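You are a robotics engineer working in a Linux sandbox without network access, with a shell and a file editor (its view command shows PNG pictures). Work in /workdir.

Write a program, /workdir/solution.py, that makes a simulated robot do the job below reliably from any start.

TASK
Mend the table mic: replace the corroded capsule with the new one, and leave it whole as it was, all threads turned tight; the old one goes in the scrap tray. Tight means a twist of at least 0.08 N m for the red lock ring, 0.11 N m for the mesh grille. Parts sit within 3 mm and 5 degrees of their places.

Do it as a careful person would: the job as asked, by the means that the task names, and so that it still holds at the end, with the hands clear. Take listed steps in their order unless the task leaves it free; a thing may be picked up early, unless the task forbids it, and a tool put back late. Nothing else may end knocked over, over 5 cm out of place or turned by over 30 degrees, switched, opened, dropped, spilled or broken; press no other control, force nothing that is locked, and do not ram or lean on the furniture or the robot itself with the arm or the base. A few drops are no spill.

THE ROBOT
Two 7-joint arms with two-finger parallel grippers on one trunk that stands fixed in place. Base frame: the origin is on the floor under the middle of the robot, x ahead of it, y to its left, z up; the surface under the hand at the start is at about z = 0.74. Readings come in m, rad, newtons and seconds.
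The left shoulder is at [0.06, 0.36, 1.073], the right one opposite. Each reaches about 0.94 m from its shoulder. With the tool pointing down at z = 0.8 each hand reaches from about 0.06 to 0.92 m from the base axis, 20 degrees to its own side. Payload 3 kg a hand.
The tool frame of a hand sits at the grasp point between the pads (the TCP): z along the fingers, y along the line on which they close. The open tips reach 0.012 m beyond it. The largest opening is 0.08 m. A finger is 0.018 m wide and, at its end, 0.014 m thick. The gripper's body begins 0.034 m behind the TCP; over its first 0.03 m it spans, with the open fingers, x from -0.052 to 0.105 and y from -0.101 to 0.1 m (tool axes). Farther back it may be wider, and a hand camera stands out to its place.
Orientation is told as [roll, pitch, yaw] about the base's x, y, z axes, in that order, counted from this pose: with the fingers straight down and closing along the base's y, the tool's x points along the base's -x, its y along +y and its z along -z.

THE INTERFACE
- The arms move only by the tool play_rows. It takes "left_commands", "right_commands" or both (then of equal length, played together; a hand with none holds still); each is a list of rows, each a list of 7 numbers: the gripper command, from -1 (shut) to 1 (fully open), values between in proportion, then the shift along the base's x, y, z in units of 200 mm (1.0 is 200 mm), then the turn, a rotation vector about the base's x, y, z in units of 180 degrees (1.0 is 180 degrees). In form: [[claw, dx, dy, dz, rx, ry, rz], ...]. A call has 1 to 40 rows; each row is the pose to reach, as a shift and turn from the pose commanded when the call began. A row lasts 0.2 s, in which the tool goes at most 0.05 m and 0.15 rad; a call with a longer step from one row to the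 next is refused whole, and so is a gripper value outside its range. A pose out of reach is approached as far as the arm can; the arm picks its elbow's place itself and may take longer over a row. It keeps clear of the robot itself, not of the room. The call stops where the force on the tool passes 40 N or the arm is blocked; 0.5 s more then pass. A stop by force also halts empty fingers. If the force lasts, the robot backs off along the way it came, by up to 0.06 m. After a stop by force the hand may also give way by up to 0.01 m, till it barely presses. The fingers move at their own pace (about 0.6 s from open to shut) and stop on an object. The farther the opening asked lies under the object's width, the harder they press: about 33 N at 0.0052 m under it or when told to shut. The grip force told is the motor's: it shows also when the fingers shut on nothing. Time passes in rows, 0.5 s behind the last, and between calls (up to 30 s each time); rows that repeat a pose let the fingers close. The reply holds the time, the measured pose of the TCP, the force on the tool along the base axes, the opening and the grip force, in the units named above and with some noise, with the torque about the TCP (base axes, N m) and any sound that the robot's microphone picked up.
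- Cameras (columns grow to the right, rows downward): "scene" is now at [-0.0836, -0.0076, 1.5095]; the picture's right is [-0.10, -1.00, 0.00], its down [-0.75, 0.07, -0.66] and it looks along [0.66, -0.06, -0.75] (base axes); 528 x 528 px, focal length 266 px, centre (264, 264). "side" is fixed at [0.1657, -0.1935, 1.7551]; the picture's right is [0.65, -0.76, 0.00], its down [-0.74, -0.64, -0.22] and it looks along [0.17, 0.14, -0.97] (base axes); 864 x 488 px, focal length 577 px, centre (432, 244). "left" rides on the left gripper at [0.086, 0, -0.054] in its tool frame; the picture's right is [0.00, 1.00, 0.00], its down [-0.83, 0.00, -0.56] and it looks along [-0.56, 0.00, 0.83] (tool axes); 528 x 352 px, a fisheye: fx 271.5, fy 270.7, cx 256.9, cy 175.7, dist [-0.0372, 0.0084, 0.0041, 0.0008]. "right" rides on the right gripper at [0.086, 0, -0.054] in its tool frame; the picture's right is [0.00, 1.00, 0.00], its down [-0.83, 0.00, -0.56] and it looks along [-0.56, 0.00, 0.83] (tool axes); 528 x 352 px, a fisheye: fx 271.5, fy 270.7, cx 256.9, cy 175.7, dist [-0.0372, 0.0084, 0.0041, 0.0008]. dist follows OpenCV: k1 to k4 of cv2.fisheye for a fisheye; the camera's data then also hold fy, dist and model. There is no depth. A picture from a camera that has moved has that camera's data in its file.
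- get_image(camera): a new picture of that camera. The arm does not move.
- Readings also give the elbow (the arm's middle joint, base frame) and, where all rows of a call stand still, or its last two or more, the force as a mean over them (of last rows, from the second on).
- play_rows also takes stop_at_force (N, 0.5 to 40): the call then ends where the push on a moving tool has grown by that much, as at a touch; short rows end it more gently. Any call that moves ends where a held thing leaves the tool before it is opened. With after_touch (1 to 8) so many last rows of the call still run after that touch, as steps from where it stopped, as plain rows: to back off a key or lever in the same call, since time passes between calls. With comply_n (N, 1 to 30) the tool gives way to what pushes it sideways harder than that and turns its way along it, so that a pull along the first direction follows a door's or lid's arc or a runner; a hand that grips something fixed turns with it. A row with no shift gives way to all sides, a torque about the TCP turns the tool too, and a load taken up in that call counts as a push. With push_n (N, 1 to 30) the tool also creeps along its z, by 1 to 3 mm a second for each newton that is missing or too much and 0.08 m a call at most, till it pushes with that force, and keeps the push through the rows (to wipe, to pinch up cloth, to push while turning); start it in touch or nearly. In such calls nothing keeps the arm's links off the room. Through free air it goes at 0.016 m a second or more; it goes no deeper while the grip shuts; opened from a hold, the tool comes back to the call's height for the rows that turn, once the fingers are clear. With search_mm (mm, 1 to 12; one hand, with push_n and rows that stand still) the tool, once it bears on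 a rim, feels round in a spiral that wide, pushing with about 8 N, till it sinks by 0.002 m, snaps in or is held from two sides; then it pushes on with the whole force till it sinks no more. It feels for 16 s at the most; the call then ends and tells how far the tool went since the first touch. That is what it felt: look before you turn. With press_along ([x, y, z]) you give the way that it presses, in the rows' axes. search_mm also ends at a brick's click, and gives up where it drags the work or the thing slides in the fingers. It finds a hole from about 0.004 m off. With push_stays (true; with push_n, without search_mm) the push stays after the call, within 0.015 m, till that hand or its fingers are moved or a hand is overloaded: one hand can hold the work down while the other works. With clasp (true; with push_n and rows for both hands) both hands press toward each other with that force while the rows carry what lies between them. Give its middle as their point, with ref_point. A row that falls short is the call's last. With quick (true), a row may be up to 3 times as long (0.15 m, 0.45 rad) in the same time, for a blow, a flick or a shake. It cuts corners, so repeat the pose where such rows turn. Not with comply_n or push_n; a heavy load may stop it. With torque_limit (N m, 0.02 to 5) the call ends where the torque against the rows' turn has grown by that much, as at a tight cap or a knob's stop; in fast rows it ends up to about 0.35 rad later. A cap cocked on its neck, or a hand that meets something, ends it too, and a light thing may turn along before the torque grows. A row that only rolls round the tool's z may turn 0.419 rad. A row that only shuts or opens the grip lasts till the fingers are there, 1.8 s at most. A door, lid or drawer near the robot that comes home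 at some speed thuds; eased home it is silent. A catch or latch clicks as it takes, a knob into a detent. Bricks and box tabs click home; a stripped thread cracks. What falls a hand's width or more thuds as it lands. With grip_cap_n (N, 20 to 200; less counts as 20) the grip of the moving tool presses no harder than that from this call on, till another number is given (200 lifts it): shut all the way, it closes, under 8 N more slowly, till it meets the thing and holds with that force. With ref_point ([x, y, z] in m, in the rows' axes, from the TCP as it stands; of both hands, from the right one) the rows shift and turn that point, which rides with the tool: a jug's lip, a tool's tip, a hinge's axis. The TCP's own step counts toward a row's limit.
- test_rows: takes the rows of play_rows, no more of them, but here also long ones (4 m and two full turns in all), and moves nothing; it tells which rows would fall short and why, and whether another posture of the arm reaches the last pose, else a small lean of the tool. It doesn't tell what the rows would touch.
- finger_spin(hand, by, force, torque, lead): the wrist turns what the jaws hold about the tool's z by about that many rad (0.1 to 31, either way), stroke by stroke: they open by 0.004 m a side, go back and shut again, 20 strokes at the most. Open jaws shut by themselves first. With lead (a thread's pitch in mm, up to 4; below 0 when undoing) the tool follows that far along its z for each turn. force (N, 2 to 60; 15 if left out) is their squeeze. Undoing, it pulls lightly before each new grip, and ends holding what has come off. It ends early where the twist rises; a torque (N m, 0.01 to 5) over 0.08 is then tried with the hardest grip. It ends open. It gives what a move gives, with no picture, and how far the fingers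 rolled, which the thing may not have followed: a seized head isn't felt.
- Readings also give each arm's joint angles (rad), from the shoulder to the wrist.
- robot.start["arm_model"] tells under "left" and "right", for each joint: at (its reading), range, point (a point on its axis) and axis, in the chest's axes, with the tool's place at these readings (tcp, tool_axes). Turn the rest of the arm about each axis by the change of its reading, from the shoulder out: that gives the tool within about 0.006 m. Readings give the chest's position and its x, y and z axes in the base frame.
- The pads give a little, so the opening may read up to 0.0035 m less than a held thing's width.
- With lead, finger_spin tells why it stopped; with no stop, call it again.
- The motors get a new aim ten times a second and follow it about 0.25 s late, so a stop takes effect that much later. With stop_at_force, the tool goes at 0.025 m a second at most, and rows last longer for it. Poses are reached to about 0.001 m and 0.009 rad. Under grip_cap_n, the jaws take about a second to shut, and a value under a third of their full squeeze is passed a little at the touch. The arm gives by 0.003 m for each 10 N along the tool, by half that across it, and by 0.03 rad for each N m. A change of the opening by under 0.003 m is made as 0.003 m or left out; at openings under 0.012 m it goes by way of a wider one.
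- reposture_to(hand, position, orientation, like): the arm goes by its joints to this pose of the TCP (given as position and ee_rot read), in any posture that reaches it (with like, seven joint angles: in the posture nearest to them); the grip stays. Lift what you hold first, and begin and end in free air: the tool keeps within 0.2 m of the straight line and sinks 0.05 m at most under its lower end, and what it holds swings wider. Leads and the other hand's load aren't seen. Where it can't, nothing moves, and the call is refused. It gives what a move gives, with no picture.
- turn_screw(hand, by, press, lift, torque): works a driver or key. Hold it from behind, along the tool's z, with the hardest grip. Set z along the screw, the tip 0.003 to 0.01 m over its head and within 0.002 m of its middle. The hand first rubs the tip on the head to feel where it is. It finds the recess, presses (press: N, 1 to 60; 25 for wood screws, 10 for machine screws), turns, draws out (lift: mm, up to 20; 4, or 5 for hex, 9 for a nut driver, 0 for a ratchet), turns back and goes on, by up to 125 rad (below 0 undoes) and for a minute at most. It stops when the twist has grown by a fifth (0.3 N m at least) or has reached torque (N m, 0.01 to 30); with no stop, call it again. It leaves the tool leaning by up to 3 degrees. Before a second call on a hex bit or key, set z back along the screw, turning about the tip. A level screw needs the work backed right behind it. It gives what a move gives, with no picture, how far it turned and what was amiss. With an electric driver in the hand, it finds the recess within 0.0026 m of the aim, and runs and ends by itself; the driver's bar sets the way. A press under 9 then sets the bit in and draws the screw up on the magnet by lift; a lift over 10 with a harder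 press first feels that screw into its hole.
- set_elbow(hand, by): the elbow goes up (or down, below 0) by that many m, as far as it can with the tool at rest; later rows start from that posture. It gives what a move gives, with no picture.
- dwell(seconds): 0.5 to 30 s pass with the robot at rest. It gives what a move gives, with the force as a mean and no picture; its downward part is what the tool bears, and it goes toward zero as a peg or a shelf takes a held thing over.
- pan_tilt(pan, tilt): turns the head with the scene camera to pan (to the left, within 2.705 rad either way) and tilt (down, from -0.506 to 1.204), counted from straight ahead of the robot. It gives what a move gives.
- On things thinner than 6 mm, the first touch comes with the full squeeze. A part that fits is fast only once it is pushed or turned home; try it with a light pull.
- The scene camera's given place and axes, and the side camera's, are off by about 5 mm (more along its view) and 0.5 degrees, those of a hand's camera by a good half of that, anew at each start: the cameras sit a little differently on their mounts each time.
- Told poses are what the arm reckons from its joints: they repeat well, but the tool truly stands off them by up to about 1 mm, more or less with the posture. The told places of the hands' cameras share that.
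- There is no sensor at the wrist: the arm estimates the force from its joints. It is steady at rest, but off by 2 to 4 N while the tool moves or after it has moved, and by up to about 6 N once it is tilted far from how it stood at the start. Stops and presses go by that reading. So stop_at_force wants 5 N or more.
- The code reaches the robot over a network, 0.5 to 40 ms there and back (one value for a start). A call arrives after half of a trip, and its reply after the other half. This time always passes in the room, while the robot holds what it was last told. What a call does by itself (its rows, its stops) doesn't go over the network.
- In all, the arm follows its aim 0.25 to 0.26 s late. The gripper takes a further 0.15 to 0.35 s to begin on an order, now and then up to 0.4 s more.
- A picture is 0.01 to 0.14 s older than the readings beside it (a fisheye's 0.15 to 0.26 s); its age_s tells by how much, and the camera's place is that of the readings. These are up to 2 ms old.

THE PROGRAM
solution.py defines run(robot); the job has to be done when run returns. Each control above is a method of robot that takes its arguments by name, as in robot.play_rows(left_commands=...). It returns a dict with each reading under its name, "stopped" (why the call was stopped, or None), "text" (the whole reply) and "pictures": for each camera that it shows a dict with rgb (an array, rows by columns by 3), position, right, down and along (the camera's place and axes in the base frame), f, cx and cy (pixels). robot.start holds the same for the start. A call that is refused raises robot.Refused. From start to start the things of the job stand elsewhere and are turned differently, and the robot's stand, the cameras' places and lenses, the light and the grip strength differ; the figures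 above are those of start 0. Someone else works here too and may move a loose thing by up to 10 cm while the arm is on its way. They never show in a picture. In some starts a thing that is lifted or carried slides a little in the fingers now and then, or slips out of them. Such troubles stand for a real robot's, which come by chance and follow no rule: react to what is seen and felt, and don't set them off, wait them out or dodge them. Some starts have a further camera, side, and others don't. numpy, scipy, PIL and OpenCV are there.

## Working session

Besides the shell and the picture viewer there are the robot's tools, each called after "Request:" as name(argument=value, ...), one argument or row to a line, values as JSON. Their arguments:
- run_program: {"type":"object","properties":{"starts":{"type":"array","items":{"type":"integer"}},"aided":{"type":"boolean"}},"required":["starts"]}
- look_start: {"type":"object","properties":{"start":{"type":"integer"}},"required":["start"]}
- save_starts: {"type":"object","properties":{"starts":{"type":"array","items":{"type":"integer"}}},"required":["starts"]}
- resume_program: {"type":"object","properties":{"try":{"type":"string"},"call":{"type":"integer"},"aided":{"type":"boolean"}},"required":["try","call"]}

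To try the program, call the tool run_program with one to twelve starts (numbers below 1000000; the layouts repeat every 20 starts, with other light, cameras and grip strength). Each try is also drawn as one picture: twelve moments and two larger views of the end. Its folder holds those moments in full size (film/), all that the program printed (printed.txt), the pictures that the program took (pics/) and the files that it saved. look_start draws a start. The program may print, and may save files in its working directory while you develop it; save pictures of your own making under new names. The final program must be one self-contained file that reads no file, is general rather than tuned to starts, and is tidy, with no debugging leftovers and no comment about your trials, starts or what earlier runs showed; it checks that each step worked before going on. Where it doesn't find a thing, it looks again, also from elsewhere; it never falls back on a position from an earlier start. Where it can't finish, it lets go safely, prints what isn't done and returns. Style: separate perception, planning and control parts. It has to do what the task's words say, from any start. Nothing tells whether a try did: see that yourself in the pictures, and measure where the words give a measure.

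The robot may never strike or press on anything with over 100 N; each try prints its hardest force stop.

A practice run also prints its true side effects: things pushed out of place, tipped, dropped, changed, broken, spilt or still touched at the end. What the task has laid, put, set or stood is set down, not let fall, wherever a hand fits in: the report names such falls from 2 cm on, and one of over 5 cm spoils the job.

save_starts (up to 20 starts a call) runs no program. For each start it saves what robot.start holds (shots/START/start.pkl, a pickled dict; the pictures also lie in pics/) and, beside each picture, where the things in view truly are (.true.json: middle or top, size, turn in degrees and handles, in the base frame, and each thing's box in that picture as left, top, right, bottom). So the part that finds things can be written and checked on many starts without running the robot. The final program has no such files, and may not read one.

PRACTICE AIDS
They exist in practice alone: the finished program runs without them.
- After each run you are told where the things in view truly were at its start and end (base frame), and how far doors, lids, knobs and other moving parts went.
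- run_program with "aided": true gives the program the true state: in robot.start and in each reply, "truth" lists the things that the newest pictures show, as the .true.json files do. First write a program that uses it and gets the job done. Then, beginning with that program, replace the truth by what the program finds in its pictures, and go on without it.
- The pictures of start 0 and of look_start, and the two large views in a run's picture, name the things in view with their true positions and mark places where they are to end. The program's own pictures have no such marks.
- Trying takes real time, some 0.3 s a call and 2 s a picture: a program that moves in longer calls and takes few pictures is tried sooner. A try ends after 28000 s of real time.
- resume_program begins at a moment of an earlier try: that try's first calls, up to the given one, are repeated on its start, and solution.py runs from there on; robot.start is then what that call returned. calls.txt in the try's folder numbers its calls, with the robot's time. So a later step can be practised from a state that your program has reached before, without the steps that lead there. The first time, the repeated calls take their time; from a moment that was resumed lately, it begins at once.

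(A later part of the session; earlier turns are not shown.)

```bash
cd /workdir; sed -n 520,1020p solution.py
```

```text
        self.tensor = np.dstack([(dx * dx).sum(2), (dx * dy).sum(2), (dy * dy).sum(2)])
        r, g, b = np.moveaxis(soft, 2, 0)
        warm, red, light = (r - b) / (r + b + 12), (r - g) / (r + g + 12), (r + g + b) / 3
        plain = ramp(warm, -0.19, -0.11) * ramp(warm, 0.2, 0.1)
        yellow = ramp(red, 0.3, 0.2)
        speckle = cv2.blur(np.abs(rgb.mean(2) - cv2.medianBlur(rgb.mean(2), 5)), (3, 3))
        grain = cv2.medianBlur(np.minimum(16 * speckle, 255).astype(np.uint8), 11)
        self.colours = {
            "blue": ramp(warm, -0.09, -0.17),
            "gold": ramp(warm, 0.22, 0.42) * yellow * ramp(light, 25, 40),
            "wood": ramp(warm, 0.05, 0.15) * ramp(warm, 0.5, 0.38) * yellow * ramp(light, 55, 80),
            "olive": ramp(warm, 0.02, 0.08) * ramp(warm, 0.4, 0.27) * yellow * ramp(light, 145, 115),
            "red": ramp(red, 0.08, 0.2) * ramp(g - b, 0.5 * (r - g), 0.3 * (r - g) - 1e-3),
            "dark": ramp(warm, -0.22, -0.12) * ramp(warm, 0.3, 0.18) * ramp(light, 100, 65),
            "grey": plain * ramp(light, 35, 55),
            "mesh": plain * ramp(grain / (np.median(grain) + 2), 1.4, 2.6),
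        }

    def edge_strength(self, pixels, normals):
        """0 to 1: how clearly an edge runs across the normal at each pixel."""
        xx, xy, yy = np.moveaxis(sample(self.tensor, pixels), -1, 0)
        across = np.maximum(xx * normals[..., 0] ** 2 + 2 * xy * normals[..., 0] * normals[..., 1]
                            + yy * normals[..., 1] ** 2, 0)
        return np.sqrt(across) / (np.sqrt(across) + 6) * (across / (xx + yy + 1e-3)) ** 2

    def nearest_edges(self, pixels, normals, reach):
        """For each pixel, the offset along its normal of the best edge within reach, and a weight."""
        step = 0.25
        offsets = np.arange(-reach - 1, reach + 1.01, step)
        line = pixels[:, None] + normals[:, None] * offsets[:, None]
        along = (normals[:, ::-1] * [-1, 1])[:, None]
        profile = sum(sample(self.image, line + k * along) for k in (-1.3, 0, 1.3)) / 3
        slope = np.linalg.norm(profile[:, 4:] - profile[:, :-4], axis=2)
        offsets, inner = offsets[3:-3], slope[:, 1:-1]
        merit = inner * (inner >= slope[:, 2:]) * (inner >= slope[:, :-2]) * np.exp(-0.5 * (offsets / reach) ** 2)
        rows, best = np.arange(len(pixels)), merit.argmax(1)
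        level_ = 0.75 * inner[rows, best][:, None]
        crest = np.maximum(inner - level_, 0) * (np.abs(offsets - offsets[best][:, None]) <= 1)
        found = (crest * offsets).sum(1) / (crest.sum(1) + 1e-9)
        return found, ramp(inner[rows, best], 2, 12) * (merit[rows, best] > 0)


class View:
    """A picture with its camera's place, and the hands that may stand in the way."""

    def __init__(self, picture, hands=(), error=np.zeros(6), photo=None):
        self.picture, self.hands, self.error = picture, hands, error
        self.photo = photo or Photo(picture["rgb"])
        told = Rotation.from_matrix(np.array([picture[k] for k in ("right", "down", "along")]).T).as_matrix()
        self.eye = picture["position"] + told @ error[:3]
        self.axes = told @ rotation(error[3:])
        self.focal = np.array([picture["f"], picture.get("fy", picture["f"])])
        self.centre = np.array([picture["cx"], picture["cy"]])
        self.height_doubt = 0.5 * MM if error.any() else 5 * MM

    def corrected(self, by):
        return View(self.picture, self.hands, self.error + by, self.photo)

    def _image_radius(self, angle):
        if self.picture.get("model") != "fisheye":
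            return np.tan(np.minimum(angle, 1.5))
        return angle * np.polyval([*self.picture["dist"][::-1], 1], angle ** 2)

    def project(self, points):
        local = (points - self.eye) @ self.axes
        off_axis = np.hypot(local[..., 0], local[..., 1]) + 1e-12
        scale = self._image_radius(np.arctan2(off_axis, local[..., 2])) / off_axis
        return self.centre + self.focal * local[..., :2] * scale[..., None]

    def on_plane(self, pixels, z):
        """Where the rays of pixels meet the level plane at height z."""
        flat = (pixels - self.centre) / self.focal
        angles = np.linspace(0, 1.45, 400)
        angle = np.interp(np.linalg.norm(flat, axis=-1, keepdims=True), self._image_radius(angles), angles)
        rays = np.concatenate([unit(flat) * np.sin(angle), np.cos(angle)], -1) @ self.axes.T
        return self.eye + rays * (z - self.eye[2]) / np.minimum(rays[..., 2:], -1e-3)

    def pixel_size(self, point):
        return np.linalg.norm(point - self.eye) / self.focal[0]

    def shows(self, points, bodies=()):
        pixels = self.project(points)
        seen = ((pixels > 4) & (pixels < self.photo.size - 5)).all(-1)
        for blocker in (*self.hands, *bodies):
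            seen[seen] = ~blocker.hides(points[seen], self.eye)
        return seen

    def outline(self, body, bodies, spacing=3.0):
        """The visible outline of a body: its points, and its normals in the picture."""
        points, tangents = body.outline(self.eye, spacing * self.pixel_size(body.middle))
        seen = self.shows(points, bodies)
        points, tangents = points[seen], tangents[seen]
        along = unit(self.project(points + 1e-5 * tangents) - self.project(points))
        return points, along[:, ::-1] * [1, -1]

    def spill(self, body, colour):
        """How much of a colour there is just outside a body's silhouette, but for its faint glow on dark ground."""
        hull = cv2.convexHull(np.round(self.project(body.cloud())).astype(np.int32))
        outside = cv2.fillConvexPoly(np.ones(self.photo.size[::-1], np.uint8), hull, 0)
        band = np.abs(cv2.distanceTransform(outside, cv2.DIST_L2, 3) - 3.5) < 1.5
        light = self.photo.image.sum(2)
        bright = ramp(light[band] / (light[outside == 0].sum() + 1) * (outside == 0).sum(), 0.25, 0.5)
        return self.photo.colours[colour][band] @ bright / (band.sum() + 1)

    def likeness(self, bodies, shifts, others=()):
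        """How well the bodies, moved together by each of the shifts, explain edges and colours."""
        edges, colours = [], []
        for body in bodies:
            points, normals = self.outline(body, [*bodies, *others], 4.0)
            if len(points):
                edges.append(self.photo.edge_strength(self.project(points + shifts[:, None]), normals))
            points, names = body.skin(self.eye, max(5 * self.pixel_size(body.middle), body.shape.radius / 5))
            seen = self.shows(points, [*bodies, *others])
            for name in set(names[seen]):
                pixels = self.project(points[seen & (names == name)] + shifts[:, None])
                colours.append(sample(self.photo.colours[name], pixels))
        if not colours or sum(e.shape[1] for e in edges) < 12:
            return np.zeros(len(shifts))
        return np.hstack(edges).mean(1) * (0.25 + 0.75 * np.hstack(colours).mean(1))


def fit(scene, sigma, reaches=(3, 2, 1.5, 1.5)):
    """Adjusts parameters, 0 +- sigma at first, till the outlines of a scene lie on its pictures' edges.

    scene(x) lists (view, bodies to fit, other bodies in the way).
    Returns x and the share of the outlines that found an edge.
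    """
    sigma = np.asarray(sigma, float)
    x = np.zeros(len(sigma))
    for reach in reaches:
        marks, weights = [], []
        for i, (view, bodies, others) in enumerate(scene(x)):
            for j, body in enumerate(bodies):
                points, normals = view.outline(body, [*bodies, *others])
                if len(points):
                    pixels = view.project(points)
                    offsets, weight = view.photo.nearest_edges(pixels, normals, reach)
                    marks.append((i, j, body.axis, points - body.base, normals, (pixels * normals).sum(1) + offsets))
                    weights.append(weight)
        if not marks:
            return x, 0.0

        def misfit(x):
            moved, gaps = scene(x), []
            for i, j, axis, points, normals, edge in marks:
                view, body = moved[i][0], moved[i][1][j]
                pixels = view.project(body.base + points @ swing(axis, body.axis).T)
                gaps.append((pixels * normals).sum(1) - edge)
            return np.concatenate(gaps)

        gaps, weights = misfit(x), np.concatenate(weights)
        slopes = np.stack([(misfit(x + d) - gaps) / 1e-6 for d in 1e-6 * np.eye(len(x))], 1)
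        change = np.zeros(len(x))
        for _ in range(6):
            trust = weights / (1 + ((gaps + slopes @ change) / (0.35 * reach)) ** 2) ** 2
            change = -np.linalg.solve(slopes.T @ (slopes * trust[:, None]) + np.diag(sigma ** -2),
                                      slopes.T @ (trust * gaps) + x / sigma ** 2)
        x = x + change
    return x, np.mean((weights > 0.2) & (np.abs(gaps + slopes @ change) < 0.8))


def square(reach, step):
    """Level shifts on a square grid."""
    ticks = step * np.arange(-round(reach / step), round(reach / step) + 1)
    return np.array([(x, y, 0.0) for x in ticks for y in ticks])


def top_view(view, colour, centre, reach, cell):
    """A colour map laid onto the level plane through centre; returns it and its cells' places."""
    ticks = np.arange(-reach, reach, cell)
    places = centre + np.stack([*np.meshgrid(ticks, ticks), np.zeros((len(ticks),) * 2)], -1)
    pixels = view.project(places)
    inside = ((pixels > 0) & (pixels < view.photo.size - 1)).all(-1)
    return sample(view.photo.colours[colour], pixels) * inside, places


def patches(mask, smallest):
    """The connected patches of a mask, largest first, as masks."""
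    _, labels, stats, _ = cv2.connectedComponentsWithStats(mask.astype(np.uint8))
    areas = stats[1:, cv2.CC_STAT_AREA]
    return [labels == i + 1 for i in np.argsort(-areas)[:8] if areas[i] >= smallest]


def find_slabs(view, colour, centre, reach, cell):
    """The rectangles that coloured patches cover on a level plane, largest first."""
    share, places = top_view(view, colour, centre, reach, cell)
    mask = cv2.morphologyEx((share > 0.5).astype(np.uint8), cv2.MORPH_OPEN, np.ones((3, 3)))
    for patch in patches(mask, (0.04 / cell) ** 2):
        (x, y), size, angle = cv2.minAreaRect(places[patch][:, :2].astype(np.float32))
        heading = angle * DEG + (size[0] > size[1]) * np.pi / 2
        if patch.sum() * cell ** 2 > 0.55 * size[0] * size[1]:
            yield Slab([x, y, centre[2]], (heading + np.pi / 2) % np.pi - np.pi / 2, np.sort(size) / 2)


def find_board(view, height):
    """The blue patch that best has the board's size, under any colour cast of the picture, or None."""
    rated = []
    for warmth in (0, 0.1, -0.1):
        tinted = View({**view.picture, "rgb": view.picture["rgb"] * [1 + warmth, 1, 1 - warmth]}, error=view.error)
        for slab in find_slabs(tinted, "blue", np.array([0.55, 0.0, height]), 0.75, 3 * MM):
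            rated.append((np.abs(slab.half / Bench.BOARD_HALF - 1).max(), slab))
    return next(iter(cheapest(pair for pair in rated if pair[0] < 0.2)), None)


def find_tray(view, bench):
    for slab in find_slabs(view, "red", bench.board.centre + UP * bench.TRAY_RIM * 0.7, 0.45, 1.5 * MM):
        surplus = slab.half - bench.TRAY_HALF
        if (surplus > -4 * MM).all() and (surplus < 10 * MM).all() and bench.board.margin(slab.centre) > -0.12:
            return Slab(slab.centre, slab.heading, bench.TRAY_HALF)
    return None


def match_mic(view, bench, guesses, others, height_doubt):
    """Fits the mic to a view from the best of some guesses; returns its place, its likeness and the edge share."""
    rated = []
    for guess in guesses:
        shifts = square(12 * MM, max(1.3 * view.pixel_size(guess), 0.7 * MM))
        mic, *parts = stack = bench.stack(guess)
        likeness = (view.likeness([mic], shifts, [*parts, *others]) + view.likeness(stack, shifts, others)) / 2
        rated.append((likeness.max(), guess + shifts[likeness.argmax()]))
    likeness, guess = max(rated, key=lambda pair: pair[0])
    x, share = fit(lambda x: [(view, bench.stack(guess + x), others)], [3 * MM, 3 * MM, height_doubt])
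    return guess + x, likeness, share


def find_mic(view, bench, others=()):
    """The middle of the mic's foot, a dark disc on the blue board, or None."""
    cell = 2.5 * MM
    dark, places = top_view(view, "dark", bench.board.centre, 0.42, cell)
    blue, _ = top_view(view, "blue", bench.board.centre, 0.42, cell)
    radius = np.hypot(*np.mgrid[-28:29, -28:29]) * cell
    disc, rim = (radius < 0.053) & (radius > 0.03), (radius > 0.058) & (radius < 0.07)
    merit = cv2.filter2D(dark, -1, disc / disc.sum()) * cv2.filter2D(blue, -1, rim / rim.sum())
    merit *= bench.board.margin(places) > -0.02
    guesses = [places.reshape(-1, 3)[merit.argmax()]]
    guesses += [] if bench.mic is None else [np.r_[bench.mic[:2], bench.board.centre[2]]]
    rises = (0,) if view.error.any() else np.arange(-15, 16, 5) * MM
    guesses = [view.on_plane(view.project(guess), guess[2] + rise) for guess in guesses for rise in rises]
    mic, likeness, share = match_mic(view, bench, guesses, others, view.height_doubt)
    expected = bench.mic is not None and apart(mic, bench.mic) < 4 * MM
    in_sight = max(view.shows(body.cloud()).mean() for body in bench.stack(mic)) > 0.3
    return mic if in_sight and likeness > 0.2 and share > (0.35 if expected else 0.45) else None


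def resting_axes(name, leaning=False):
    """The ways in which a thing can rest on a level top, or else lean on something."""
    if name not in PARTS:
        return [UP]
    slopes, step = (np.arange(-70, 71, 20) * DEG, 20 * DEG) if leaning else ([PARTS[name].slope], 12 * DEG)
    return [UP, -UP] + [level(heading) * np.cos(slope) + UP * np.sin(slope)
                        for slope in slopes for heading in np.arange(0, TURN, step / np.cos(slope))]


def coloured_spots(view, bench, name, colour):
    """Pixels in the middle of patches of a colour that no known thing accounts for."""
    mask = cv2.morphologyEx((view.photo.colours[colour] > 0.5).astype(np.uint8), cv2.MORPH_OPEN, np.ones((3, 3)))
    places = view.on_plane(np.stack([columns, rows], 1), bench.board.centre[2])
    keep = bench.board.margin(places) > {"grey": 0.004, "mesh": -0.07, "olive": -0.07}.get(colour, -0.25)
    keep &= (bench.before_leaflet(places) > -0.03) & (bench.board.local(places)[:, 0] > -bench.board.half[0] - 0.07)
    if bench.tray and colour == "red":
        keep &= bench.tray.margin(view.on_plane(np.stack([columns, rows], 1), bench.tray.centre[2])) < -0.008
    keep[keep] = view.shows(places[keep], [body for other, body in bench.loose.items() if other != name])
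    over_foot = view.on_plane(np.stack([columns, rows], 1), bench.board.centre[2] + 14 * MM)
    keep[keep] = view.shows(over_foot[keep], bench.stack())
    mask[rows[~keep], columns[~keep]] = 0
    spots = []
    for patch in patches(mask, 12):
        spot = np.argwhere(patch).mean(0)[::-1]
        area = patch.sum() * view.pixel_size(view.on_plane(spot, bench.board.centre[2])) ** 2
        size = area / (2 * SHAPES[name].radius * SHAPES[name].height)
        if 0.12 < size < 5:
            spots.append((abs(np.log(size)), spot))
    return cheapest(spots)[:3]


def refine(view, body, others, leaning):
    """Fits a resting thing closely to the picture; returns it and how well it matches, 1 for a clear match."""
    across = level(heading_of(body.axis) + np.pi / 2)
    turns = np.array([np.cross(body.axis, across) if leaning else UP, across])
    doubts = [1.5 * MM, 0.15, 0.15] if leaning else [view.height_doubt / 3, 0.15, 0.01]

    def moved(x):
        turned = body.moved(x[:3], x[3:] @ turns if leaning or not body.stands else np.zeros(3))
        return turned.moved(UP * (body.lowest + x[2] - turned.lowest))

    x, share = fit(lambda x: [(view, [moved(x)], others)], [3 * MM, 3 * MM, *doubts])
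    body, colour = moved(x), colour_of(body.name)
    match = share * view.likeness([body], np.zeros((1, 3)), others)[0] / CLEAR_MATCH[body.name]
    match *= 1 - (0.25 * leaning if colour == "grey" else 2 * view.spill(body, colour))
    return body, match * ramp(view.shows(body.cloud(), others).mean(), 0.4, 0.8)


def colour_of(name):
    return PARTS[name].colour if name in PARTS else "wood"


def snapped(view, guess, others):
    """A guess moved to where it best explains the picture, after a cost for how little it does."""
    radius = guess.shape.radius
    shifts = square(0.45 * radius, max(1.3 * view.pixel_size(guess.middle), radius / 18))
    likeness = view.likeness([guess], shifts, [other for other in others if apart(other.middle, guess.middle) < 0.2])
    return -likeness.max(), guess.moved(shifts[likeness.argmax()])


def guesses_at(view, bench, name, spot, leaning):
    """The likeliest ways in which a thing may rest, level or else leaning, if its colour shows at a pixel."""
    place, rated = view.on_plane(spot, bench.board.centre[2] + 0.01), []
    if leaning and not (bench.offers_prop(place, name) and view.pixel_size(place) < 1.4 * MM):
        return []
    ground = bench.floor(place, -12 * MM) if leaning else bench.ground(place)
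    for axis in resting_axes(name, leaning):
        body = Body(name, place, axis)
        body = body.moved(UP * (ground - body.lowest))
        points, colours = body.skin(view.eye, body.shape.radius / 4)
        if (colours == colour_of(name)).any():
            middle = points[colours == colour_of(name)].mean(0)
            rated.append(snapped(view, body.moved(view.on_plane(spot, middle[2]) - middle), bench.bodies(but=name)))
    kinds = [[body for body in cheapest(rated) if round(body.axis[2]) == rest] for rest in (-1, 0, 1)]
    return kinds[0][:1] + kinds[1][:3] + kinds[2][:2]


def find_thing(view, bench, name, enough=1.0):
    """A loose thing that rests on the board or the table, or None. It is taken to lean only if that fits far better."""
    known, others = bench.loose.get(name), bench.bodies(but=name)
    spots = coloured_spots(view, bench, name, colour_of(name))
    spots += coloured_spots(view, bench, name, "mesh") if name == "grille" else []
    rated = []
    for leaning in (False, True):
        guesses = [snapped(view, known, others)[1]] if known and not leaning else []
        guesses += [guess for spot in spots for guess in guesses_at(view, bench, name, spot, leaning)]
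        fitted = [refine(view, guess, others, leaning) for guess in guesses]
        for body, match in fitted:
            merit = match * (1.4 if known and body.rests_like(known) else 1)
            if merit > enough:
                rated.append(((1.3 if leaning else 1) / merit, body))
        if name not in PARTS or any(match > 1.7 for _, match in fitted):
            break
    return next(iter(cheapest(rated)), None)


def height_on_mic(view, bench, name):
    """How far over its seat a part sits that has slid squarely down onto the mic, or None if it has not."""
    others = [body for body in bench.stack() if body.name != name]
    rises = np.arange(-2, 22, 0.5) * MM
    rated = [(view.likeness([bench.seated(name, group.mean())], np.outer(group - group.mean(), UP), others), group)
             for group in np.array_split(rises, 4)]
    likeness, rise = max((row.max(), group[row.argmax()]) for row, group in rated)
    x, share = fit(lambda x: [(view, [bench.seated(name, rise).moved(x)], others)], [0.4 * MM, 0.4 * MM, 2 * MM])
    return rise + x[2] if likeness * share > 0.08 and not sticks(name, rise + x[2]) else None


def find_on_mic(view, bench, name):
    """A part that has fallen onto the mic, squarely or cocked, or None."""
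    stack, seated = bench.stack(), bench.seated(name)
    sideways = np.outer(np.arange(-6, 7, 1.5) * MM, unit(np.cross(UP, seated.middle - view.eye)))
    shifts = (sideways[:, None] + np.outer(np.arange(-6, 6) * MM, UP)).reshape(-1, 3)
    tilts = [tilt for tilt in np.arange(12, 61, 12) * DEG if seated.shape.height / 2 * np.sin(tilt) < 16 * MM]
    turns = [np.zeros(3)] + [level(way) * tilt for tilt in tilts for way in np.arange(0, TURN, 0.25 / np.sin(tilt))]
    highest, rated = bench.top() - (10 * MM if name == "grille" else 0), []
    for rise, turn in itertools.product(np.arange(4 * MM, bench.hover_place()[2] - seated.base[2], 12 * MM), turns):
        body = seated.moved(UP * rise, turn)
        likeness = view.likeness([body], shifts, stack) * (body.lowest + shifts[:, 2] < highest)
        rated.append((-likeness.max(), body.moved(shifts[likeness.argmax()])))
    fitted = []
    for guess in cheapest(rated)[:4]:
        sigma = [1.5 * MM] * 3 + [4 * DEG] * 3
        x, share = fit(lambda x, guess=guess: [(view, [guess.moved(x[:3], x[3:])], stack)], sigma)
        body = guess.moved(x[:3], x[3:])
        fitted.append((share * view.likeness([body], np.zeros((1, 3)), stack)[0] / CLEAR_MATCH[name], body))
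    match, body = max(fitted, key=lambda pair: pair[0])
    return body if match > (1.6 if name == "grille" else 1) else None


def mic_is_lifted(view, bench, lift, held):
    """Whether the mic's foot has come up along with the hand."""
    rises = np.arange(-1 * MM, lift + 2 * MM, 1 * MM)
    shifts = np.vstack([square(1.5 * MM, 0.75 * MM) + UP * rise for rise in rises])
    likeness = view.likeness([Body("mic", bench.mic)], shifts, [held])
    return shifts[likeness.argmax(), 2] > lift / 2


def calibrate(views, mics, bench):
    """From views of the mic, finds how a hand camera sits off its told place, and where the mic is.

    Pictures tell little of height, so the board's is kept unless they clearly gainsay it.
    Returns None if the views do not agree.
    """
    system = np.vstack([np.hstack([np.eye(3), -view.axes]) for view in views])
    first = np.linalg.lstsq(system, np.concatenate(mics), rcond=None)[0]
    mic, error = first[:3], np.r_[first[3:], 0, 0, 0]
    wobble = [0.15 * MM if abs(view.hands[0].pose.angles[1]) < 5 * DEG else 0.4 * MM for view in views]

    def scene(x):
        return [(view.corrected(error + x[:6] + np.r_[own, 0, 0, 0]), bench.stack(mic + x[6:9]), ())
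                for view, own in zip(views, x[9:].reshape(-1, 3))]

    for height_doubt in (3 * MM, 0.01 * MM):
        sigma = [3 * MM] * 3 + [0.3 * DEG] * 3 + [3 * MM, 3 * MM, height_doubt] + list(np.repeat(wobble, 3))
        x, share = fit(scene, sigma, (3, 2, 2, 1.5, 1.5))
        error, mic = error + x[:6], mic + x[6:9]
        rise = UP * (bench.board.centre - mic)[2]
        if abs(rise[2]) > 10 * MM:
            break
        error, mic = error + np.r_[rise @ views[1].axes, 0, 0, 0], mic + rise
    return (error, mic) if share > 0.55 and np.abs(x[9:]).max() < 1.5 * MM else None


def find_in_hand(views, pinch, body, stack):
    """Looks for a held part that may have slid and tipped between the pads.

    Returns it as the first view, the holding hand's, and the last view each place it, and its likeness.
    """
    ticks = np.arange(-15, 16) * 0.8 * MM
    rises = np.arange(12 * MM, -min(body.shape.height - PARTS[body.name].free, 22 * MM), -0.8 * MM)
    slides = ticks[:, None, None] * unit(np.cross(pinch, UP)) + rises[:, None] * UP
    shifts = (slides[..., None, :] + np.outer([-0.7, 0, 0.7], pinch) * MM).reshape(-1, 3)
    rated = []
    for tip in np.arange(-28, 29, 4) * DEG:
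        tipped = body.moved(np.zeros(3), pinch * tip)
        maps = [view.likeness([tipped], shifts, stack).reshape(len(ticks), -1, 3).max(2) for view in views]
        likeness = np.sqrt(cv2.dilate(maps[0], np.ones((7, 5))) * maps[-1])
        likeness *= 1 - 6 * np.minimum(np.linalg.norm(slides, axis=-1), 12 * MM) - 0.2 * abs(tip)
        best = slides.reshape(-1, 3)[likeness.argmax()]
        near = maps[0] * (np.abs(slides - best)[..., 2] < 2 * MM) * (apart(slides, best) < 3 * MM)
        rated.append((tipped.moved(slides.reshape(-1, 3)[near.argmax()]), tipped.moved(best), likeness.max()))
    return max(rated, key=lambda entry: entry[2])


def is_in_hand(view, pinch, body):
    """Whether the holding hand's view shows the foam between the pads."""
    likeness = find_in_hand([view], pinch, body, [])[-1]
    return likeness > 0.45


def sight_mating(view, bench, mic, body, pinch, leeway):
    """Fits the mic and a held part to one view; returns the part's offset from the mic, its axis and the edge share."""
    frame = np.array([pinch, np.cross(UP, pinch), UP])

    def scene(x):
        part = body.moved(x[6:9] @ frame, x[9:] @ frame[:2])
        return [(view.corrected(np.r_[0, 0, 0, x[:3]]), [*bench.stack(mic + x[3:6]), part], ())]

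    sigma = [0.15 * DEG] * 3 + [1.5 * MM] * 3 + [leeway * MM, 2 * MM, 2 * MM, 2 * DEG, leeway * DEG]
    x, share = fit(scene, sigma, (2.5, 2, 1.5, 1.5))
    bodies = scene(x)[0][1]
    return bodies[-1].base - bodies[0].base, bodies[-1].axis, share


def measure_mating(own, other, bench, pose, body):
    """Places a held part and the mic against each other, by the holding hand's view and another.

    A picture tells little of depth, so each view is trusted only across its line of sight.
    Returns the mic's place and the part, or None.
    """
    mics = [None, find_mic(other, bench, [body])]
    if mics[1] is None:
        return None
    mics[0], _, share = match_mic(own, bench, [mics[1] + UP * rise * MM for rise in range(-3, 4)], [body], 1 * MM)
    if share < 0.35:
        return None
    across = np.array([unit(np.cross(UP, body.base - view.eye)) for view in (own, other)])
    shift = across[0] * ((mics[0] - mics[1]) @ across[0]) + UP * (bench.mic - mics[1])[2]
    other, mics[1] = other.corrected(np.r_[shift @ other.axes, 0, 0, 0]), mics[1] + shift
    pinch, leeway = pose.axes[:, 1], 0.01 if PARTS[body.name].squash else 1
    *parts, likeness = find_in_hand([own, other], pinch, body, bench.stack(mics[1]))
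    offsets, axes, shares = map(np.array, zip(*[sight_mating(view, bench, mic, part, pinch, leeway)
                                                for view, mic, part in zip((own, other), mics, parts)]))
    if likeness < 0.15 or shares.mean() < 0.4:
        return None
    offset, axis = (np.r_[np.linalg.solve(across[:, :2], (across * seen).sum(1)), seen[1, 2]]
                    for seen in (offsets, axes))
    return mics[1], Body(body.name, mics[1] + offset, axis)


# ======================================================================================
# Planning
# ======================================================================================

Plan = namedtuple("Plan", ["arm", "poses", "opening"], defaults=[Hand.WIDEST])

HOVER = 55 * MM  # how far the hand stands back from a thing while it looks at it
LEEWAY = 15 * MM  # how much wider than a thing the fingers open


def strain(arm, pose):
    """How awkward a pose is for an arm: about 0 when it is easy, 1 at the end of its reach."""
    upper_arm, forearm_length, wrist_offset, hand_length = 0.327, 0.393, 0.088, 0.207
    x, _, z = pose.axes.T
    flange = pose.position - hand_length * z - arm.shoulder
    wrist = flange - wrist_offset * level(heading_of(flange))
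    span = np.linalg.norm(wrist)
    dip = np.arccos(np.clip((span ** 2 + forearm_length ** 2 - upper_arm ** 2) / (2 * span * forearm_length), 0, 1))
    along, below = wrist / span, unit(wrist * wrist[2] / span ** 2 - UP)
    forearm = np.cos(dip - 0.1) * along + np.sin(dip - 0.1) * below
    bend = z @ (np.cos(dip - 0.1) * below - np.sin(dip - 0.1) * along)
    back = unit(z * (forearm @ z) - forearm)
    span = np.linalg.norm(flange + wrist_offset * back)
    roll = np.arctan2(np.cross(x, back) @ z, x @ back)
    roll += TURN * np.round((pose.yaw - heading_of(flange) - roll) / TURN)
    to_limit = min(roll - arm.roll_range[0], arm.roll_range[1] - roll)
```

```bash
cd /workdir; sed -n 1020,1560p solution.py
```

```text
    to_limit = min(roll - arm.roll_range[0], arm.roll_range[1] - roll)
    across = max(-arm.sign * pose.position[1], -arm.sign * (flange + arm.shoulder)[1])
    to_other_arm = apart(flange + arm.shoulder, arm.shoulder * [1, -1, 1])
    return max(abs(span - 0.46) / 0.25, (0.6 - bend) / 0.42, 1.1 - to_limit, (across - 0.2) / 0.08,
               (0.3 - to_other_arm) / 0.07)


def yaws(arm, position, step, through=0.0):
    """Evenly spaced yaws that the wrist allows at a position."""
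    low, high = arm.yaw_range(position, 0.1)
    return through + step * np.arange(np.ceil((low - through) / step), (high - through) / step)


def backed_off(pose, distance=HOVER):
    return pose.shifted(-distance * pose.axes[:, 2])


def grip_pose(body, yaw, pitch=0.0):
    """The pose that grips a part and leaves its lower end free."""
    axes = Pose(body.base, yaw, pitch).axes
    if abs(axes[:, 1] @ body.axis) > 0.7:
        return Pose(body.middle, yaw, pitch)
    if body.is_upside_down:
        return Pose(body.point(max(0.46 * body.shape.height, 9 * MM) - Hand.extent(axes, body.axis)), yaw, pitch)
    return Pose(body.point(PARTS[body.name].free + Hand.extent(axes, -body.axis)), yaw, pitch)


def span_between_pads(body, pose):
    across = abs(pose.axes[:, 1] @ body.axis)
    return across * body.shape.height + np.sqrt(max(1 - across ** 2, 0)) * 2 * body.shape.radius


def grips_deep_enough(body, pose):
    """Whether the fingertips reach below the top of a standing part or the axis of a lying one."""
    half = body.shape.height / 2
    rise = half if body.stands else np.clip((pose.position - body.middle) @ body.axis, -half, half) * body.axis[2]
    brink = body.middle[2] + rise
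    return pose.position[2] - Hand.extent(pose.axes, -UP) < brink - 4 * MM


def gripped(body, pose):
    """How a part lies in the tool frame once the pads have centred it, and its width there."""
    held = body.in_tool(pose)
    by_its_ends = abs(held.axis[1]) > 0.7
    axis = unit(held.axis * ([0, 1, 0] if by_its_ends else [1, 0, 1]))
    width = 2 * body.shape.radius - 1 * MM if body.is_upside_down else PARTS[body.name].width
    width = body.shape.height if by_its_ends else width
    return Body(body.name, held.middle * [1, 0, 1] - axis * body.shape.height / 2, axis), width


class Obstacles:
    """All that a hand has to keep clear of."""

    MARGINS = np.array([1.5, 2, 1.5, 2, 7, 10]) * MM
    GROUND_MARGINS = np.array([0.5, 2, 0.5, 2, 4, 10]) * MM
    LEAFLET_MARGIN, TRUNK_FRONT = 22 * MM, 0.05

    def __init__(self, bench, bodies, hands=(), leaflet_margin=LEAFLET_MARGIN):
        self.bench, self.leaflet_margin = bench, leaflet_margin
        self.things = np.vstack([body.cloud() for body in bodies] + [bench.tray_cloud(), np.zeros(3)])
        self.hands = np.vstack([hand.cloud() for hand in hands] + [np.zeros(3)])

    def ground_clearance(self, corners):
        return ((corners[..., 2] - self.bench.ground(corners, 8 * MM)).min(1) - self.GROUND_MARGINS).min()

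    def clearance(self, pose, opening, held=None):
        """The least room left round a hand and its load; negative if there is too little."""
        hand = Hand(pose, opening)
        corners = hand.corners()
        if self.ground_clearance(corners) < 0:
            return -1.0
        gaps = [(hand.distances(self.things) - self.MARGINS).min(), hand.distances(self.hands).min() - 20 * MM,
                self.bench.before_leaflet(corners).min() - self.leaflet_margin,
                corners[..., 0].min() - self.TRUNK_FRONT]
        if held:
            gaps.append(held.in_base(pose).distance(self.things).min() - 2 * MM)
        return min(gaps)

    def allow(self, poses, opening, held=None, room=0.0):
        path = poses[:1] + between(poses, 0.025, 0.2)
        return all(self.clearance(pose, opening, held) >= room for pose in path[::-1])


class Planner:
    """Proposes plans, best first: the poses of a step, from the one at which it begins."""

    def __init__(self, bench, arms):
        self.bench, self.arms = bench, arms
        self.missed_grasps = []

    def safe_height(self, pose, held):
        """The height of the TCP at which hand and load pass over everything."""
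        lowest = Hand(pose, Hand.WIDEST).corners()[..., 2].min()
        if held:
            lowest = min(lowest, held.in_base(pose).lowest)
        return pose.position[2] - lowest + self.bench.top() + 22 * MM

    def from_above(self, pose, held=None):
        return [pose.at_height(max(pose.position[2], self.safe_height(pose, held))), pose]

    def passages(self, start, goal, held):
        """Ways from one pose to another: up, across and down; leaning on the way, or upright."""
        upright = [Pose(pose.position, pose.yaw) for pose in (start, goal)]
        for stops in ([start, goal], [start, *upright, goal]):
            height = max(self.safe_height(pose, held) for pose in [start, *between(stops, 1, 0.2)])
            yield [pose.at_height(max(height, pose.position[2])) for pose in stops] + [goal]

    def routes(self, arm, goal):
        """An arm's ways to a goal that keep clear of the other hand."""
        if arm.aim.is_near(goal, 15 * MM, 15 * DEG):
            return [[goal]]
        obstacles = Obstacles(self.bench, [], [other.hand for other in self.arms if other is not arm])
        room = min(0, obstacles.clearance(self.from_above(arm.aim, arm.held)[0], Hand.WIDEST) - 1 * MM)
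        return (route for route in self.passages(arm.aim, goal, arm.held)
                if obstacles.allow(route[:-1], Hand.WIDEST, room=room))

    def escapes(self, arm):
        """Poses high over the table to which an arm may rise, straight up or aslant."""
        obstacles = Obstacles(self.bench, self.bench.bodies())
        for room, ahead, outward in itertools.product((0.2, 0.15, 0.1), (0, 0.12), (0, 0.12)):
            high = arm.aim.at_height(self.safe_height(arm.aim, arm.held) + room).shifted([ahead, arm.sign * outward, 0])
            if not (ahead or outward) or obstacles.allow([arm.aim, high], arm.opening, arm.held):
                yield high

    def looks(self, arms, target, distance, yaw, pitch):
        """Poses for a picture of a place, as near to the wanted yaw and pitch as may be."""
        obstacles, rated = Obstacles(self.bench, self.bench.bodies()), []
        for arm, less in itertools.product(arms, np.arange(0, 1.01, 1 / 3)):
            for choice in yaws(arm, target, 20 * DEG, yaw):
                pose = Hand.looking_at(target, distance, choice, pitch * (1 - less))
                pose = self.from_above(pose)[0]
                effort = strain(arm, pose)
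                if effort < 0.97:
                    rated.append((effort ** 4 + less + 2 * abs(choice - yaw), Plan(arm, [pose])))
        return (plan for plan in cheapest(rated) if obstacles.allow(plan.poses, plan.opening))

    def grasps(self, arms, body, turns, pitches, most_effort, offsets=(0.0,), **margin):
        """Grasps of a loose part at some pitches and offsets and, if it lies, at some turns from its heading."""
        obstacles, rated = Obstacles(self.bench, self.bench.bodies(but=body.name), **margin), []
        for arm, pitch, offset in itertools.product(arms, pitches, offsets):
            choices = yaws(arm, body.middle, 15 * DEG) if body.stands else np.concatenate(
                [yaws(arm, body.middle, TURN, heading_of(body.axis) + turn) for turn in turns])
            for yaw in choices:
                pose = grip_pose(body, yaw, pitch).shifted(offset * level(yaw))
                hand = Hand(pose, span_between_pads(body, pose) + LEEWAY)
                pose = pose.shifted(UP * max(1.3 * MM - obstacles.ground_clearance(hand.corners()), 0))
                effort = max(strain(arm, stop) for stop in (*self.from_above(pose), backed_off(pose)))
                if effort < most_effort and grips_deep_enough(body, pose):
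                    skew = np.sin(2 * np.arccos(min(abs(pose.axes[:, 1] @ body.axis), 1)))
                    away = 0 if arm.aim.is_near(backed_off(pose), 15 * MM, 4 * DEG) else 0.25
                    missed = sum(pose.is_near(miss, 15 * MM, 10 * DEG) for miss in self.missed_grasps)
                    cost = effort ** 4 + 1.5 * abs(pitch - pitches[0]) + skew + away + 0.05 * abs(yaw - arm.aim.yaw)
                    cost += missed + 5 * (hand.opening > Hand.WIDEST) + 0.6 * arms.index(arm) + 0.1 * abs(offset) / MM
                    rated.append((cost, (arm, pose)))
        for leeway, room in ((LEEWAY, 4 * MM), (0.6 * LEEWAY, 0)):
            for arm, pose in cheapest(rated):
                opening = min(span_between_pads(body, pose) + leeway, Hand.WIDEST)
                ways = [*self.from_above(backed_off(pose)), pose], self.from_above(pose)
                grips_it_alone = obstacles.allow([pose], gripped(body, pose)[1])
                if grips_it_alone and all(obstacles.allow(way, opening, room=room) for way in ways):
                    yield Plan(arm, [backed_off(pose), pose], opening)

    def grasps_to_carry(self, arms, body):
        """Any grasps; in the last resort off the part's middle, and if need be right up to the leaflet."""
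        turns = (np.arange(4)[:, None] * 90 + [0, -14, 14, -28, 28]).ravel() * DEG
        yield from self.grasps(arms, body, turns, np.array([0, 12, -12, 24, -22, 34, -29, 44, 54]) * DEG, 1.35)
        turns = np.arange(24) * 15 * DEG + self.bench.board.heading - heading_of(body.axis)
        yield from self.grasps(arms, body, turns, np.array([-17, -14, -25, -33]) * DEG, 1.35,
                               np.array([0, -4, -7, 6]) * MM, leaflet_margin=0.0)

    def grasps_to_mount(self, arms, body):
        """Grasps from which the part can be put on the mic without being set down in between."""
        pitches = [0] if body.is_upside_down else [0, 12, -12, 24] if body.stands else [34, 28, 22, 16]
        for plan in self.grasps(arms, body, [0.0], np.array(pitches) * DEG, 0.97):
            if body.is_upside_down or next(self.mountings(plan.arm, *gripped(body, plan.poses[-1])), None):
                yield plan

    def lies_well(self, arms, body):
        """Whether a part could be picked up for mounting from here, even after rolling a little."""
        rolled = [body.moved(np.zeros(3), UP * turn) for turn in (0, -0.3, 0.3)]
        return all(next(self.grasps_to_mount(arms, place), None) for place in rolled)

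    def liftings(self, arm, body):
        """Grasps of a part that is cocked on the mic, as nearly along its axis as may be."""
        tilt, opening, rated = angle_between(body.axis, UP), 2 * body.shape.radius + 1.5 * LEEWAY, []
        for sign, share in itertools.product((1, -1), (1, 0.5, 0)):
            for yaw in yaws(arm, body.middle, TURN, heading_of(sign * body.axis)):
                pose = grip_pose(body, yaw, sign * share * tilt)
                rated.append((strain(arm, pose) - share, Plan(arm, [backed_off(pose), pose], opening)))
        obstacles = Obstacles(self.bench, self.bench.bodies())
        return (plan for plan in cheapest(rated) if obstacles.allow(plan.poses, plan.opening))

    def offerings(self, arm):
        """Poses in which a hand holds a part out to the other one."""
        for x, spin in itertools.product((0.46, 0.5), (-45, 45)):
            place = np.array([x, 0.0, self.bench.top() + 0.13])
            axes = rotation([0, spin * DEG, 0]) @ Pose(place, 0, 0, -arm.sign * 90 * DEG).axes
            yield Plan(arm, [Pose.of(place, axes, 0)])

    def takings(self, arm, giver):
        """Ways to take a part from the far end, with the fingers across those that hold it."""
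        body, (x, y, z), rated = giver.load, giver.pose.axes.T, []
        place = body.point(PARTS[body.name].free + Hand.TIP + 2 * MM)
        for side in (1, -1):
            pose = Pose.of(place, np.array([side * y, side * x, -z]).T, 0)
            rated.append((abs(pose.yaw), Plan(arm, [backed_off(pose, 0.12), pose], 2 * body.shape.radius + LEEWAY)))
        return cheapest(rated)

    def mountings(self, arm, held, width):
        """Ways to lower a held part onto the mic."""
        bench, rated = self.bench, []
        seat = bench.seated(held.name).base
        for yaw in yaws(arm, seat, 15 * DEG):
            poses = [carrying(held, base, yaw) for base in (bench.hover_place(), seat)]
            effort = max(strain(arm, pose) for pose in poses)
            tilt = angle_between(poses[0].axes[:, 2], -UP)
            if effort < 0.95 and (tilt < 0.5 or arm.sign * poses[0].axes[1, 2] < -0.3):
                rated.append((effort ** 4 + 0.3 * abs(yaw + arm.sign * min(tilt * 1.4, 1.5)), poses))
        obstacles = Obstacles(bench, [bench.stack()[0]] + [b for b in bench.loose.values() if b.name != held.name])
        for hover, home in cheapest(rated):
            if obstacles.allow([hover, home, backed_off(home)], width + LEEWAY, room=-1.5 * MM):
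                yield Plan(arm, [hover, home, backed_off(home)])

    def watchings(self, arm, plan):
        """Poses from which an arm sees the other one's mounting from the side."""
        bench, rated = self.bench, []
        hands = [Hand(pose, plan.arm.hand.opening) for pose in plan.poses]
        target = bench.hover_place() - UP * 25 * MM
        marks = bench.hover_place() + np.array([(0, 0, -12), *[15 * level(a) for a in range(6)]]) * MM
        for yaw, pitch, distance in itertools.product(yaws(arm, target, 15 * DEG), (-42, -32, -20, -5),
                                                      (0.18, 0.21, 0.24, 0.27, 0.3)):
            if arm.sign * np.sin(yaw) < -0.3:
                pose = Hand.looking_at(target, distance, yaw, pitch * DEG)
                hidden = hands[0].hides(marks, pose.to_base(Hand.CAMERA)).mean()
                effort, across = strain(arm, pose), abs(np.sin(yaw - plan.poses[0].yaw))
                if effort < 0.95 and across > 0.4:
                    rated.append((effort ** 4 + hidden + 5 * distance / across + pitch / 200, pose))
        obstacles = Obstacles(bench, bench.bodies(), hands)
        return (Plan(arm, [pose]) for pose in cheapest(rated)
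                if obstacles.allow(self.from_above(pose), Hand.WIDEST, room=2 * MM))

    def settings_down(self, arm, spots, suits=lambda body: True):
        """Ways to set a held part down, as it was picked up, at one of some (cost, place) pairs."""
        bench, held, rated = self.bench, arm.held, []
        for cost, spot in spots:
            for yaw in yaws(arm, spot, 30 * DEG, bench.board.heading):
                pose = Pose(spot, yaw, *arm.held_lean)
                body = held.in_base(pose)
                pose = pose.shifted((spot - body.middle) * [1, 1, 0] + UP * (bench.ground(spot) - body.lowest))
                effort = max(strain(arm, pose), strain(arm, backed_off(pose)))
                if effort < 0.95:
                    rated.append((cost + 4 * effort ** 4 + 0.1 * abs(yaw - arm.aim.yaw), pose))
        obstacles = Obstacles(bench, bench.bodies())
        for (leeway, room), pose in itertools.product(((LEEWAY, 5 * MM), (0.6 * LEEWAY, 0)), cheapest(rated)):
            poses, opening = self.from_above(pose.shifted(UP * 2 * MM), held), arm.held_width + leeway
            if obstacles.allow(poses, opening, held, room) and suits(held.in_base(pose)) \
                    and obstacles.allow([poses[1], backed_off(pose)], opening):
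                yield Plan(arm, [poses[0], pose, backed_off(pose)], opening)

    def free_spots(self, name, to_clear=None):
        """Places on the board, each with a cost for being in the way, above all of a place to be cleared."""
        bench = self.bench
        spots = bench.board.grid(0.025, 0.045)
        cost = 2 * apart(spots, bench.mic) + 1.5 * ramp(bench.board.local(spots)[:, 0], 0.07, 0.16)
        cost += (4 if name == "grille" else 1.5) * ramp(bench.board.local(spots)[:, 0], 0.02, -0.11)
        cost += 10 * ramp(bench.tray.margin(spots), -0.05, -0.03)
        if to_clear is not None:
            cost += 30 * ramp(apart(spots, to_clear), 0.21, 0.15)
        if name != "new capsule":
            cost += 3 * ramp(bench.mic[1] - spots[:, 1], -0.08, 0.02)
        things = [(body.name, body.middle) for body in [bench.stack()[0], *bench.loose.values()]]
        for other, place in things + [("tray", bench.tray.centre)]:
            room = 0.15 if {name, other} & {"mic", "grille", "new capsule"} else 0.085
            cost += (room / (apart(spots, place) + 1e-3)) ** 4
        return [(cost[i], spots[i]) for i in np.argsort(cost)[:80]]


# ======================================================================================
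# Control
# ======================================================================================

class Arm:
    """One arm: turns poses into rows and keeps track of what it was told, holds and reads."""

    MAX_ROWS = 40
    HOME_JOINTS = [-0.4, -0.5, 0.0, 2.5, 0.0, 1.15, -0.4]

    def __init__(self, robot, side, sounds):
        self.robot, self.side, self.sounds = robot, side, sounds
        self.sign = 1 if side == "left" else -1
        self.reply = robot.start
        model = robot.start["arm_model"][side]
        chest = np.array(robot.start["chest axes"]).T
        self.shoulder = robot.start["chest position"] + chest @ model["point"][0]
        self.roll_range = np.sort(self.sign * np.array(model["range"][6]))
        self.home = Pose(self.shoulder + [0.36, self.sign * 0.15, 0.02], 0.0)
        self.camera_error, self.position_error = np.zeros(6), np.zeros(3)
        self.tint = colour_cast(robot.start["pictures"][side]["rgb"])
        self.opening = Hand.WIDEST
        self.held, self.held_width, self.held_lean = None, 0.0, np.zeros(2)
        position = np.array(self.read("position"))
        self.aim = Pose(position, heading_of(position - self.shoulder) + self.sign * self.read("joint angles")[6])
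        self.aim = self.pose

    def read(self, name):
        return self.reply[f"{self.side}_{name}"]

    @property
    def pose(self):
        axes = Rotation.from_euler("xyz", self.read("ee_rot")).as_matrix() @ FINGERS_DOWN
        return Pose.of(self.read("position") - self.position_error, axes, self.aim.yaw)

    @property
    def hand(self):
        return Hand(self.pose, self.read("width"))

    @property
    def load(self):
        return self.held.in_base(self.pose)

    @property
    def is_home(self):
        return self.aim.is_near(self.home, 0.02, 0.1)

    @property
    def is_wound_up(self):
        """Whether the shoulder joints have drifted far against each other, which costs reach."""
        return abs(self.read("joint angles")[2]) > 1.0

    def unwind(self):
        """From high over the table, goes home by its joints and takes up the usual posture again."""
        with contextlib.suppress(self.robot.Refused):
            self.reply = self.robot.reposture_to(hand=self.side, position=self.home.position.tolist(),
                                                 orientation=[0.0, 0.0, 0.0], like=self.HOME_JOINTS)
            self.aim = self.home
            self.aim = self.pose

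    def correct_position(self, error):
        """Takes off all further readings how far the arm misjudges its place."""
        self.position_error = self.position_error + error
        self.aim = self.aim.shifted(-error)

    def yaw_range(self, position, margin):
        """The yaws that the wrist allows at a position."""
        return heading_of(position - self.shoulder) + self.roll_range + [margin, -margin]

    def picture(self):
        picture = self.robot.get_image(camera=self.side)["pictures"][self.side]
        return {**picture, "rgb": picture["rgb"] / self.tint, "position": picture["position"] - self.position_error}

    def _rows(self, path):
        rows, last = [], np.zeros(3)
        for pose, opening in path:
            turn = Rotation.from_matrix(pose.axes @ self.aim.axes.T).as_rotvec()
            last = min((turn + k * TURN * unit(turn) for k in (0, -1, 1)), key=lambda t: np.linalg.norm(t - last))
            row = 2 * opening / Hand.WIDEST - 1, *(pose.position - self.aim.position) / 0.2, *last / np.pi
            rows.append([float(value) for value in row])
        return {f"{self.side}_commands": rows}

    def _steady(self, poses):
        return [(pose, self.opening) for pose in poses]

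    def _play(self, path, **options):
        """Plays rows of (pose, opening); returns why they were stopped, or None."""
        while path:
            piece = path[:self.MAX_ROWS]
            self.reply = self.robot.play_rows(**self._rows(piece), **options)
            self.sounds += re.findall(r"snap|pop", " ".join(re.findall(r"heard.*", self.reply["text"])))
            stopped, short = self.reply["stopped"], "out of reach" in self.reply["text"]
            self.aim, self.opening = piece[-1]
            if stopped or short:
                axes = self.pose.axes
                self.aim = min((pose for pose, _ in piece), key=lambda pose: np.linalg.norm(pose.axes - axes))
                self.aim = self.pose
            if self.held and not self.feels(self.held.name):
                raise self.loss()
            if short:
                raise Setback(f"the {self.side} hand fell short of a pose")
            if stopped and "left the tool" not in stopped:
                return stopped
            path = path[int(re.search(r"row (\d+)", stopped)[1]) if stopped else len(piece):]
            if stopped and path:
                path = self._steady(between([self.aim, path[0][0]], 0.02, 0.1)) + path[1:]
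        return None

    def loss(self):
        body, self.held = self.load, None
        return Lost(body, f"the {body.name} slipped out of the fingers")

    def reaches(self, poses):
        path = self._steady(between([self.aim, *poses], 0.25, 0.6))
        try:
            return len(path) <= self.MAX_ROWS and "short" not in self.robot.test_rows(**self._rows(path))["text"]
        except self.robot.Refused:
            return False

    def go(self, *poses, step=0.04, rest=0, learn=0.3):
        """Moves through free air and rests for some rows; learns a share of how far it ends off its aim."""
        path = []
        for start, end in zip([self.aim, *poses], poses):
            if end is poses[-1] or not start.is_near(end, 0.5 * MM, 0.5 * DEG):
                path += path[-1:] + between([start, end], step, 0.14)
        stopped = self._play(self._steady(path + path[-1:] * rest))
        if stopped:
            raise Setback(f"the {self.side} hand was {stopped}")
        self.aim = self.aim.toward(self.pose, learn)

    def settle(self, goal):
        """Comes to rest at a nearby pose as exactly as the joints allow."""
        for _ in range(3):
            if apart(self.pose.position, goal.position) < 0.45 * MM and self.pose.is_near(goal, 1 * MM, 0.5 * DEG):
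                return
            self.go(goal, step=0.008, rest=2, learn=0.7)

    def feel(self, goal, force=7.0, step=5 * MM):
        """Moves until it meets something; returns whether it did."""
        return bool(self._play(self._steady(between([self.aim, goal], step, 0.05)), stop_at_force=force))

    def touch(self, goal, step=5 * MM):
        """Like feel, but makes sure that a stop was no whim of the force reading."""
        for _ in range(4):
            start = self.aim
            if not self.feel(goal, step=step):
                return False
            if start.is_near(self.aim, 1.5 * MM, 1):
                break
            step = min(step, 1.5 * MM)
        return True

    def reach_for(self, name, pose):
        """Feels its way to the pose in which it is to grip a part."""
        if self.touch(pose) and not self.aim.is_near(pose, 2.5 * MM, 1):
            raise Setback(f"the fingers met something on their way to the {name}")

    def set_opening(self, opening):
        """Opens or shuts the fingers, and lets go of what they held; returns the width reached."""
        self.held = None
        if abs(min(opening, Hand.WIDEST) - self.opening) > 1 * MM:
            self._play([(self.aim, min(opening, Hand.WIDEST))])
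        return self.read("width")

    def feels(self, name, least=9 * MM, most=Hand.WIDEST):
        """Whether the fingers bear on a part, with their opening in some range; a soft part cannot be felt."""
        return bool(PARTS[name].squash) or (least < self.read("width") < most and self.read("gripper_force") > 0.35)

    def shut_on(self, name, width=None):
        """Grips a part, gently if it is soft, and makes sure that it is there."""
        part, before = PARTS[name], self.opening
        width = width or part.width
        self.set_opening(width - part.squash if part.squash else 0)
        if part.squash:
            self._play(self._steady([self.aim] * 2))
        if not self.feels(name, width - 3.5 * MM, width + 2 * SHAPES[name].radius - part.width + 3 * MM):
            self.set_opening(before)
            raise Setback(f"the fingers did not close on the {name}")

    def hold(self, held, lean=(0.0, 0.0)):
        """Takes note of a part in the fingers, given in the tool frame, and of the lean at which it would rest."""
        self.held, self.held_width, self.held_lean = held, self.read("width"), lean

    def roll_back(self, pose, opening):
        """Opens, and rolls to a pose on the same upright axis."""
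        start = pose.yawed(self.aim.yaw)
        path = [self.aim, *between([self.aim, start], 5 * MM, 0.05), *between([start, pose], 1, 0.41)]
        if self._play([(p, opening) for p in path]):
            raise Setback(f"the {self.side} hand met something while it rolled back")

    def twist(self, pose, rate, **options):
        """Rolls to a pose on the same upright axis by rate a row; returns whether it was stopped."""
        start = pose.yawed(self.aim.yaw)
        path = between([self.aim, start], 5 * MM, 0.05) + between([start, pose], 1, rate)
        return bool(self._play(self._steady(path), **options))

    def torque(self):
        """The twist on the resting hand about the upright."""
        return self.read("wrist_torque")[2]

    def release_twist(self, opening):
        """Opens the fingers without moving the arm; returns the twist that they bore."""
        loaded = self.torque()
        self.set_opening(opening)
        return loaded - self.torque()


# ======================================================================================
# The job
# ======================================================================================

class Job:
    """Does the next step that the state of the bench calls for, until none is left."""

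    TABLE_HEIGHT = 0.74
    MOST_STEPS, MOST_SETBACKS, MOST_ALIKE = 40, 30, 7
    TIGHT, HARD_STOP = 0.14, 0.3  # N m: a little more than the threads need; the very end of a thread
    NUDGE = 5 * DEG  # the mic may turn along by this much when a thread comes tight

    def __init__(self, robot):
        self.robot, self.sounds = robot, []
        self.left, self.right = self.arms = [Arm(robot, side, self.sounds) for side in ("left", "right")]
        self.bench = self.planner = self.mic_at_first = None
        self.calibrated, self.tight, self.scrapped, self.checked = [], set(), False, False
        self.unsure, self.lost_at, self.setbacks = set(), {}, []
        self.turns_in = dict.fromkeys(THREADED, THREAD_TURNS)

    # ---- The order of things

    def run(self):
        upset = False
        while self.has_patience:
            try:
                if upset:
                    self.clear_hands()
                for step, *arguments in itertools.islice(iter(self.next_step, None), self.MOST_STEPS):
                    self.unwind_arms()
                    step(*arguments)
                if self.next_step():
                    raise Setback("the job is going round in circles")
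                print("The mic is mended.")
                return
            except (Setback, self.robot.Refused) as setback:
                print(f"Setback: {setback}")
                self.setbacks.append(str(setback))
                upset = True
                if isinstance(setback, Lost):
                    self.lost_at[setback.body.name] = setback.body.middle
        self.give_up()

    def next_step(self):
        bench = self.bench
        if bench is None:
            return (self.find_bench,)
        for arm in (self.right, self.left):
            if arm not in self.calibrated:
                return self.calibrate, arm
        for name in PARTS:
            if name in self.unsure or (name not in bench.mounted and name not in bench.loose):
                return self.search, name
        if "old capsule" in bench.mounted:
            return self.take_off, bench.mounted[-1]
        if not (self.scrapped and bench.is_in_tray("old capsule")):
            return (self.scrap,)
```

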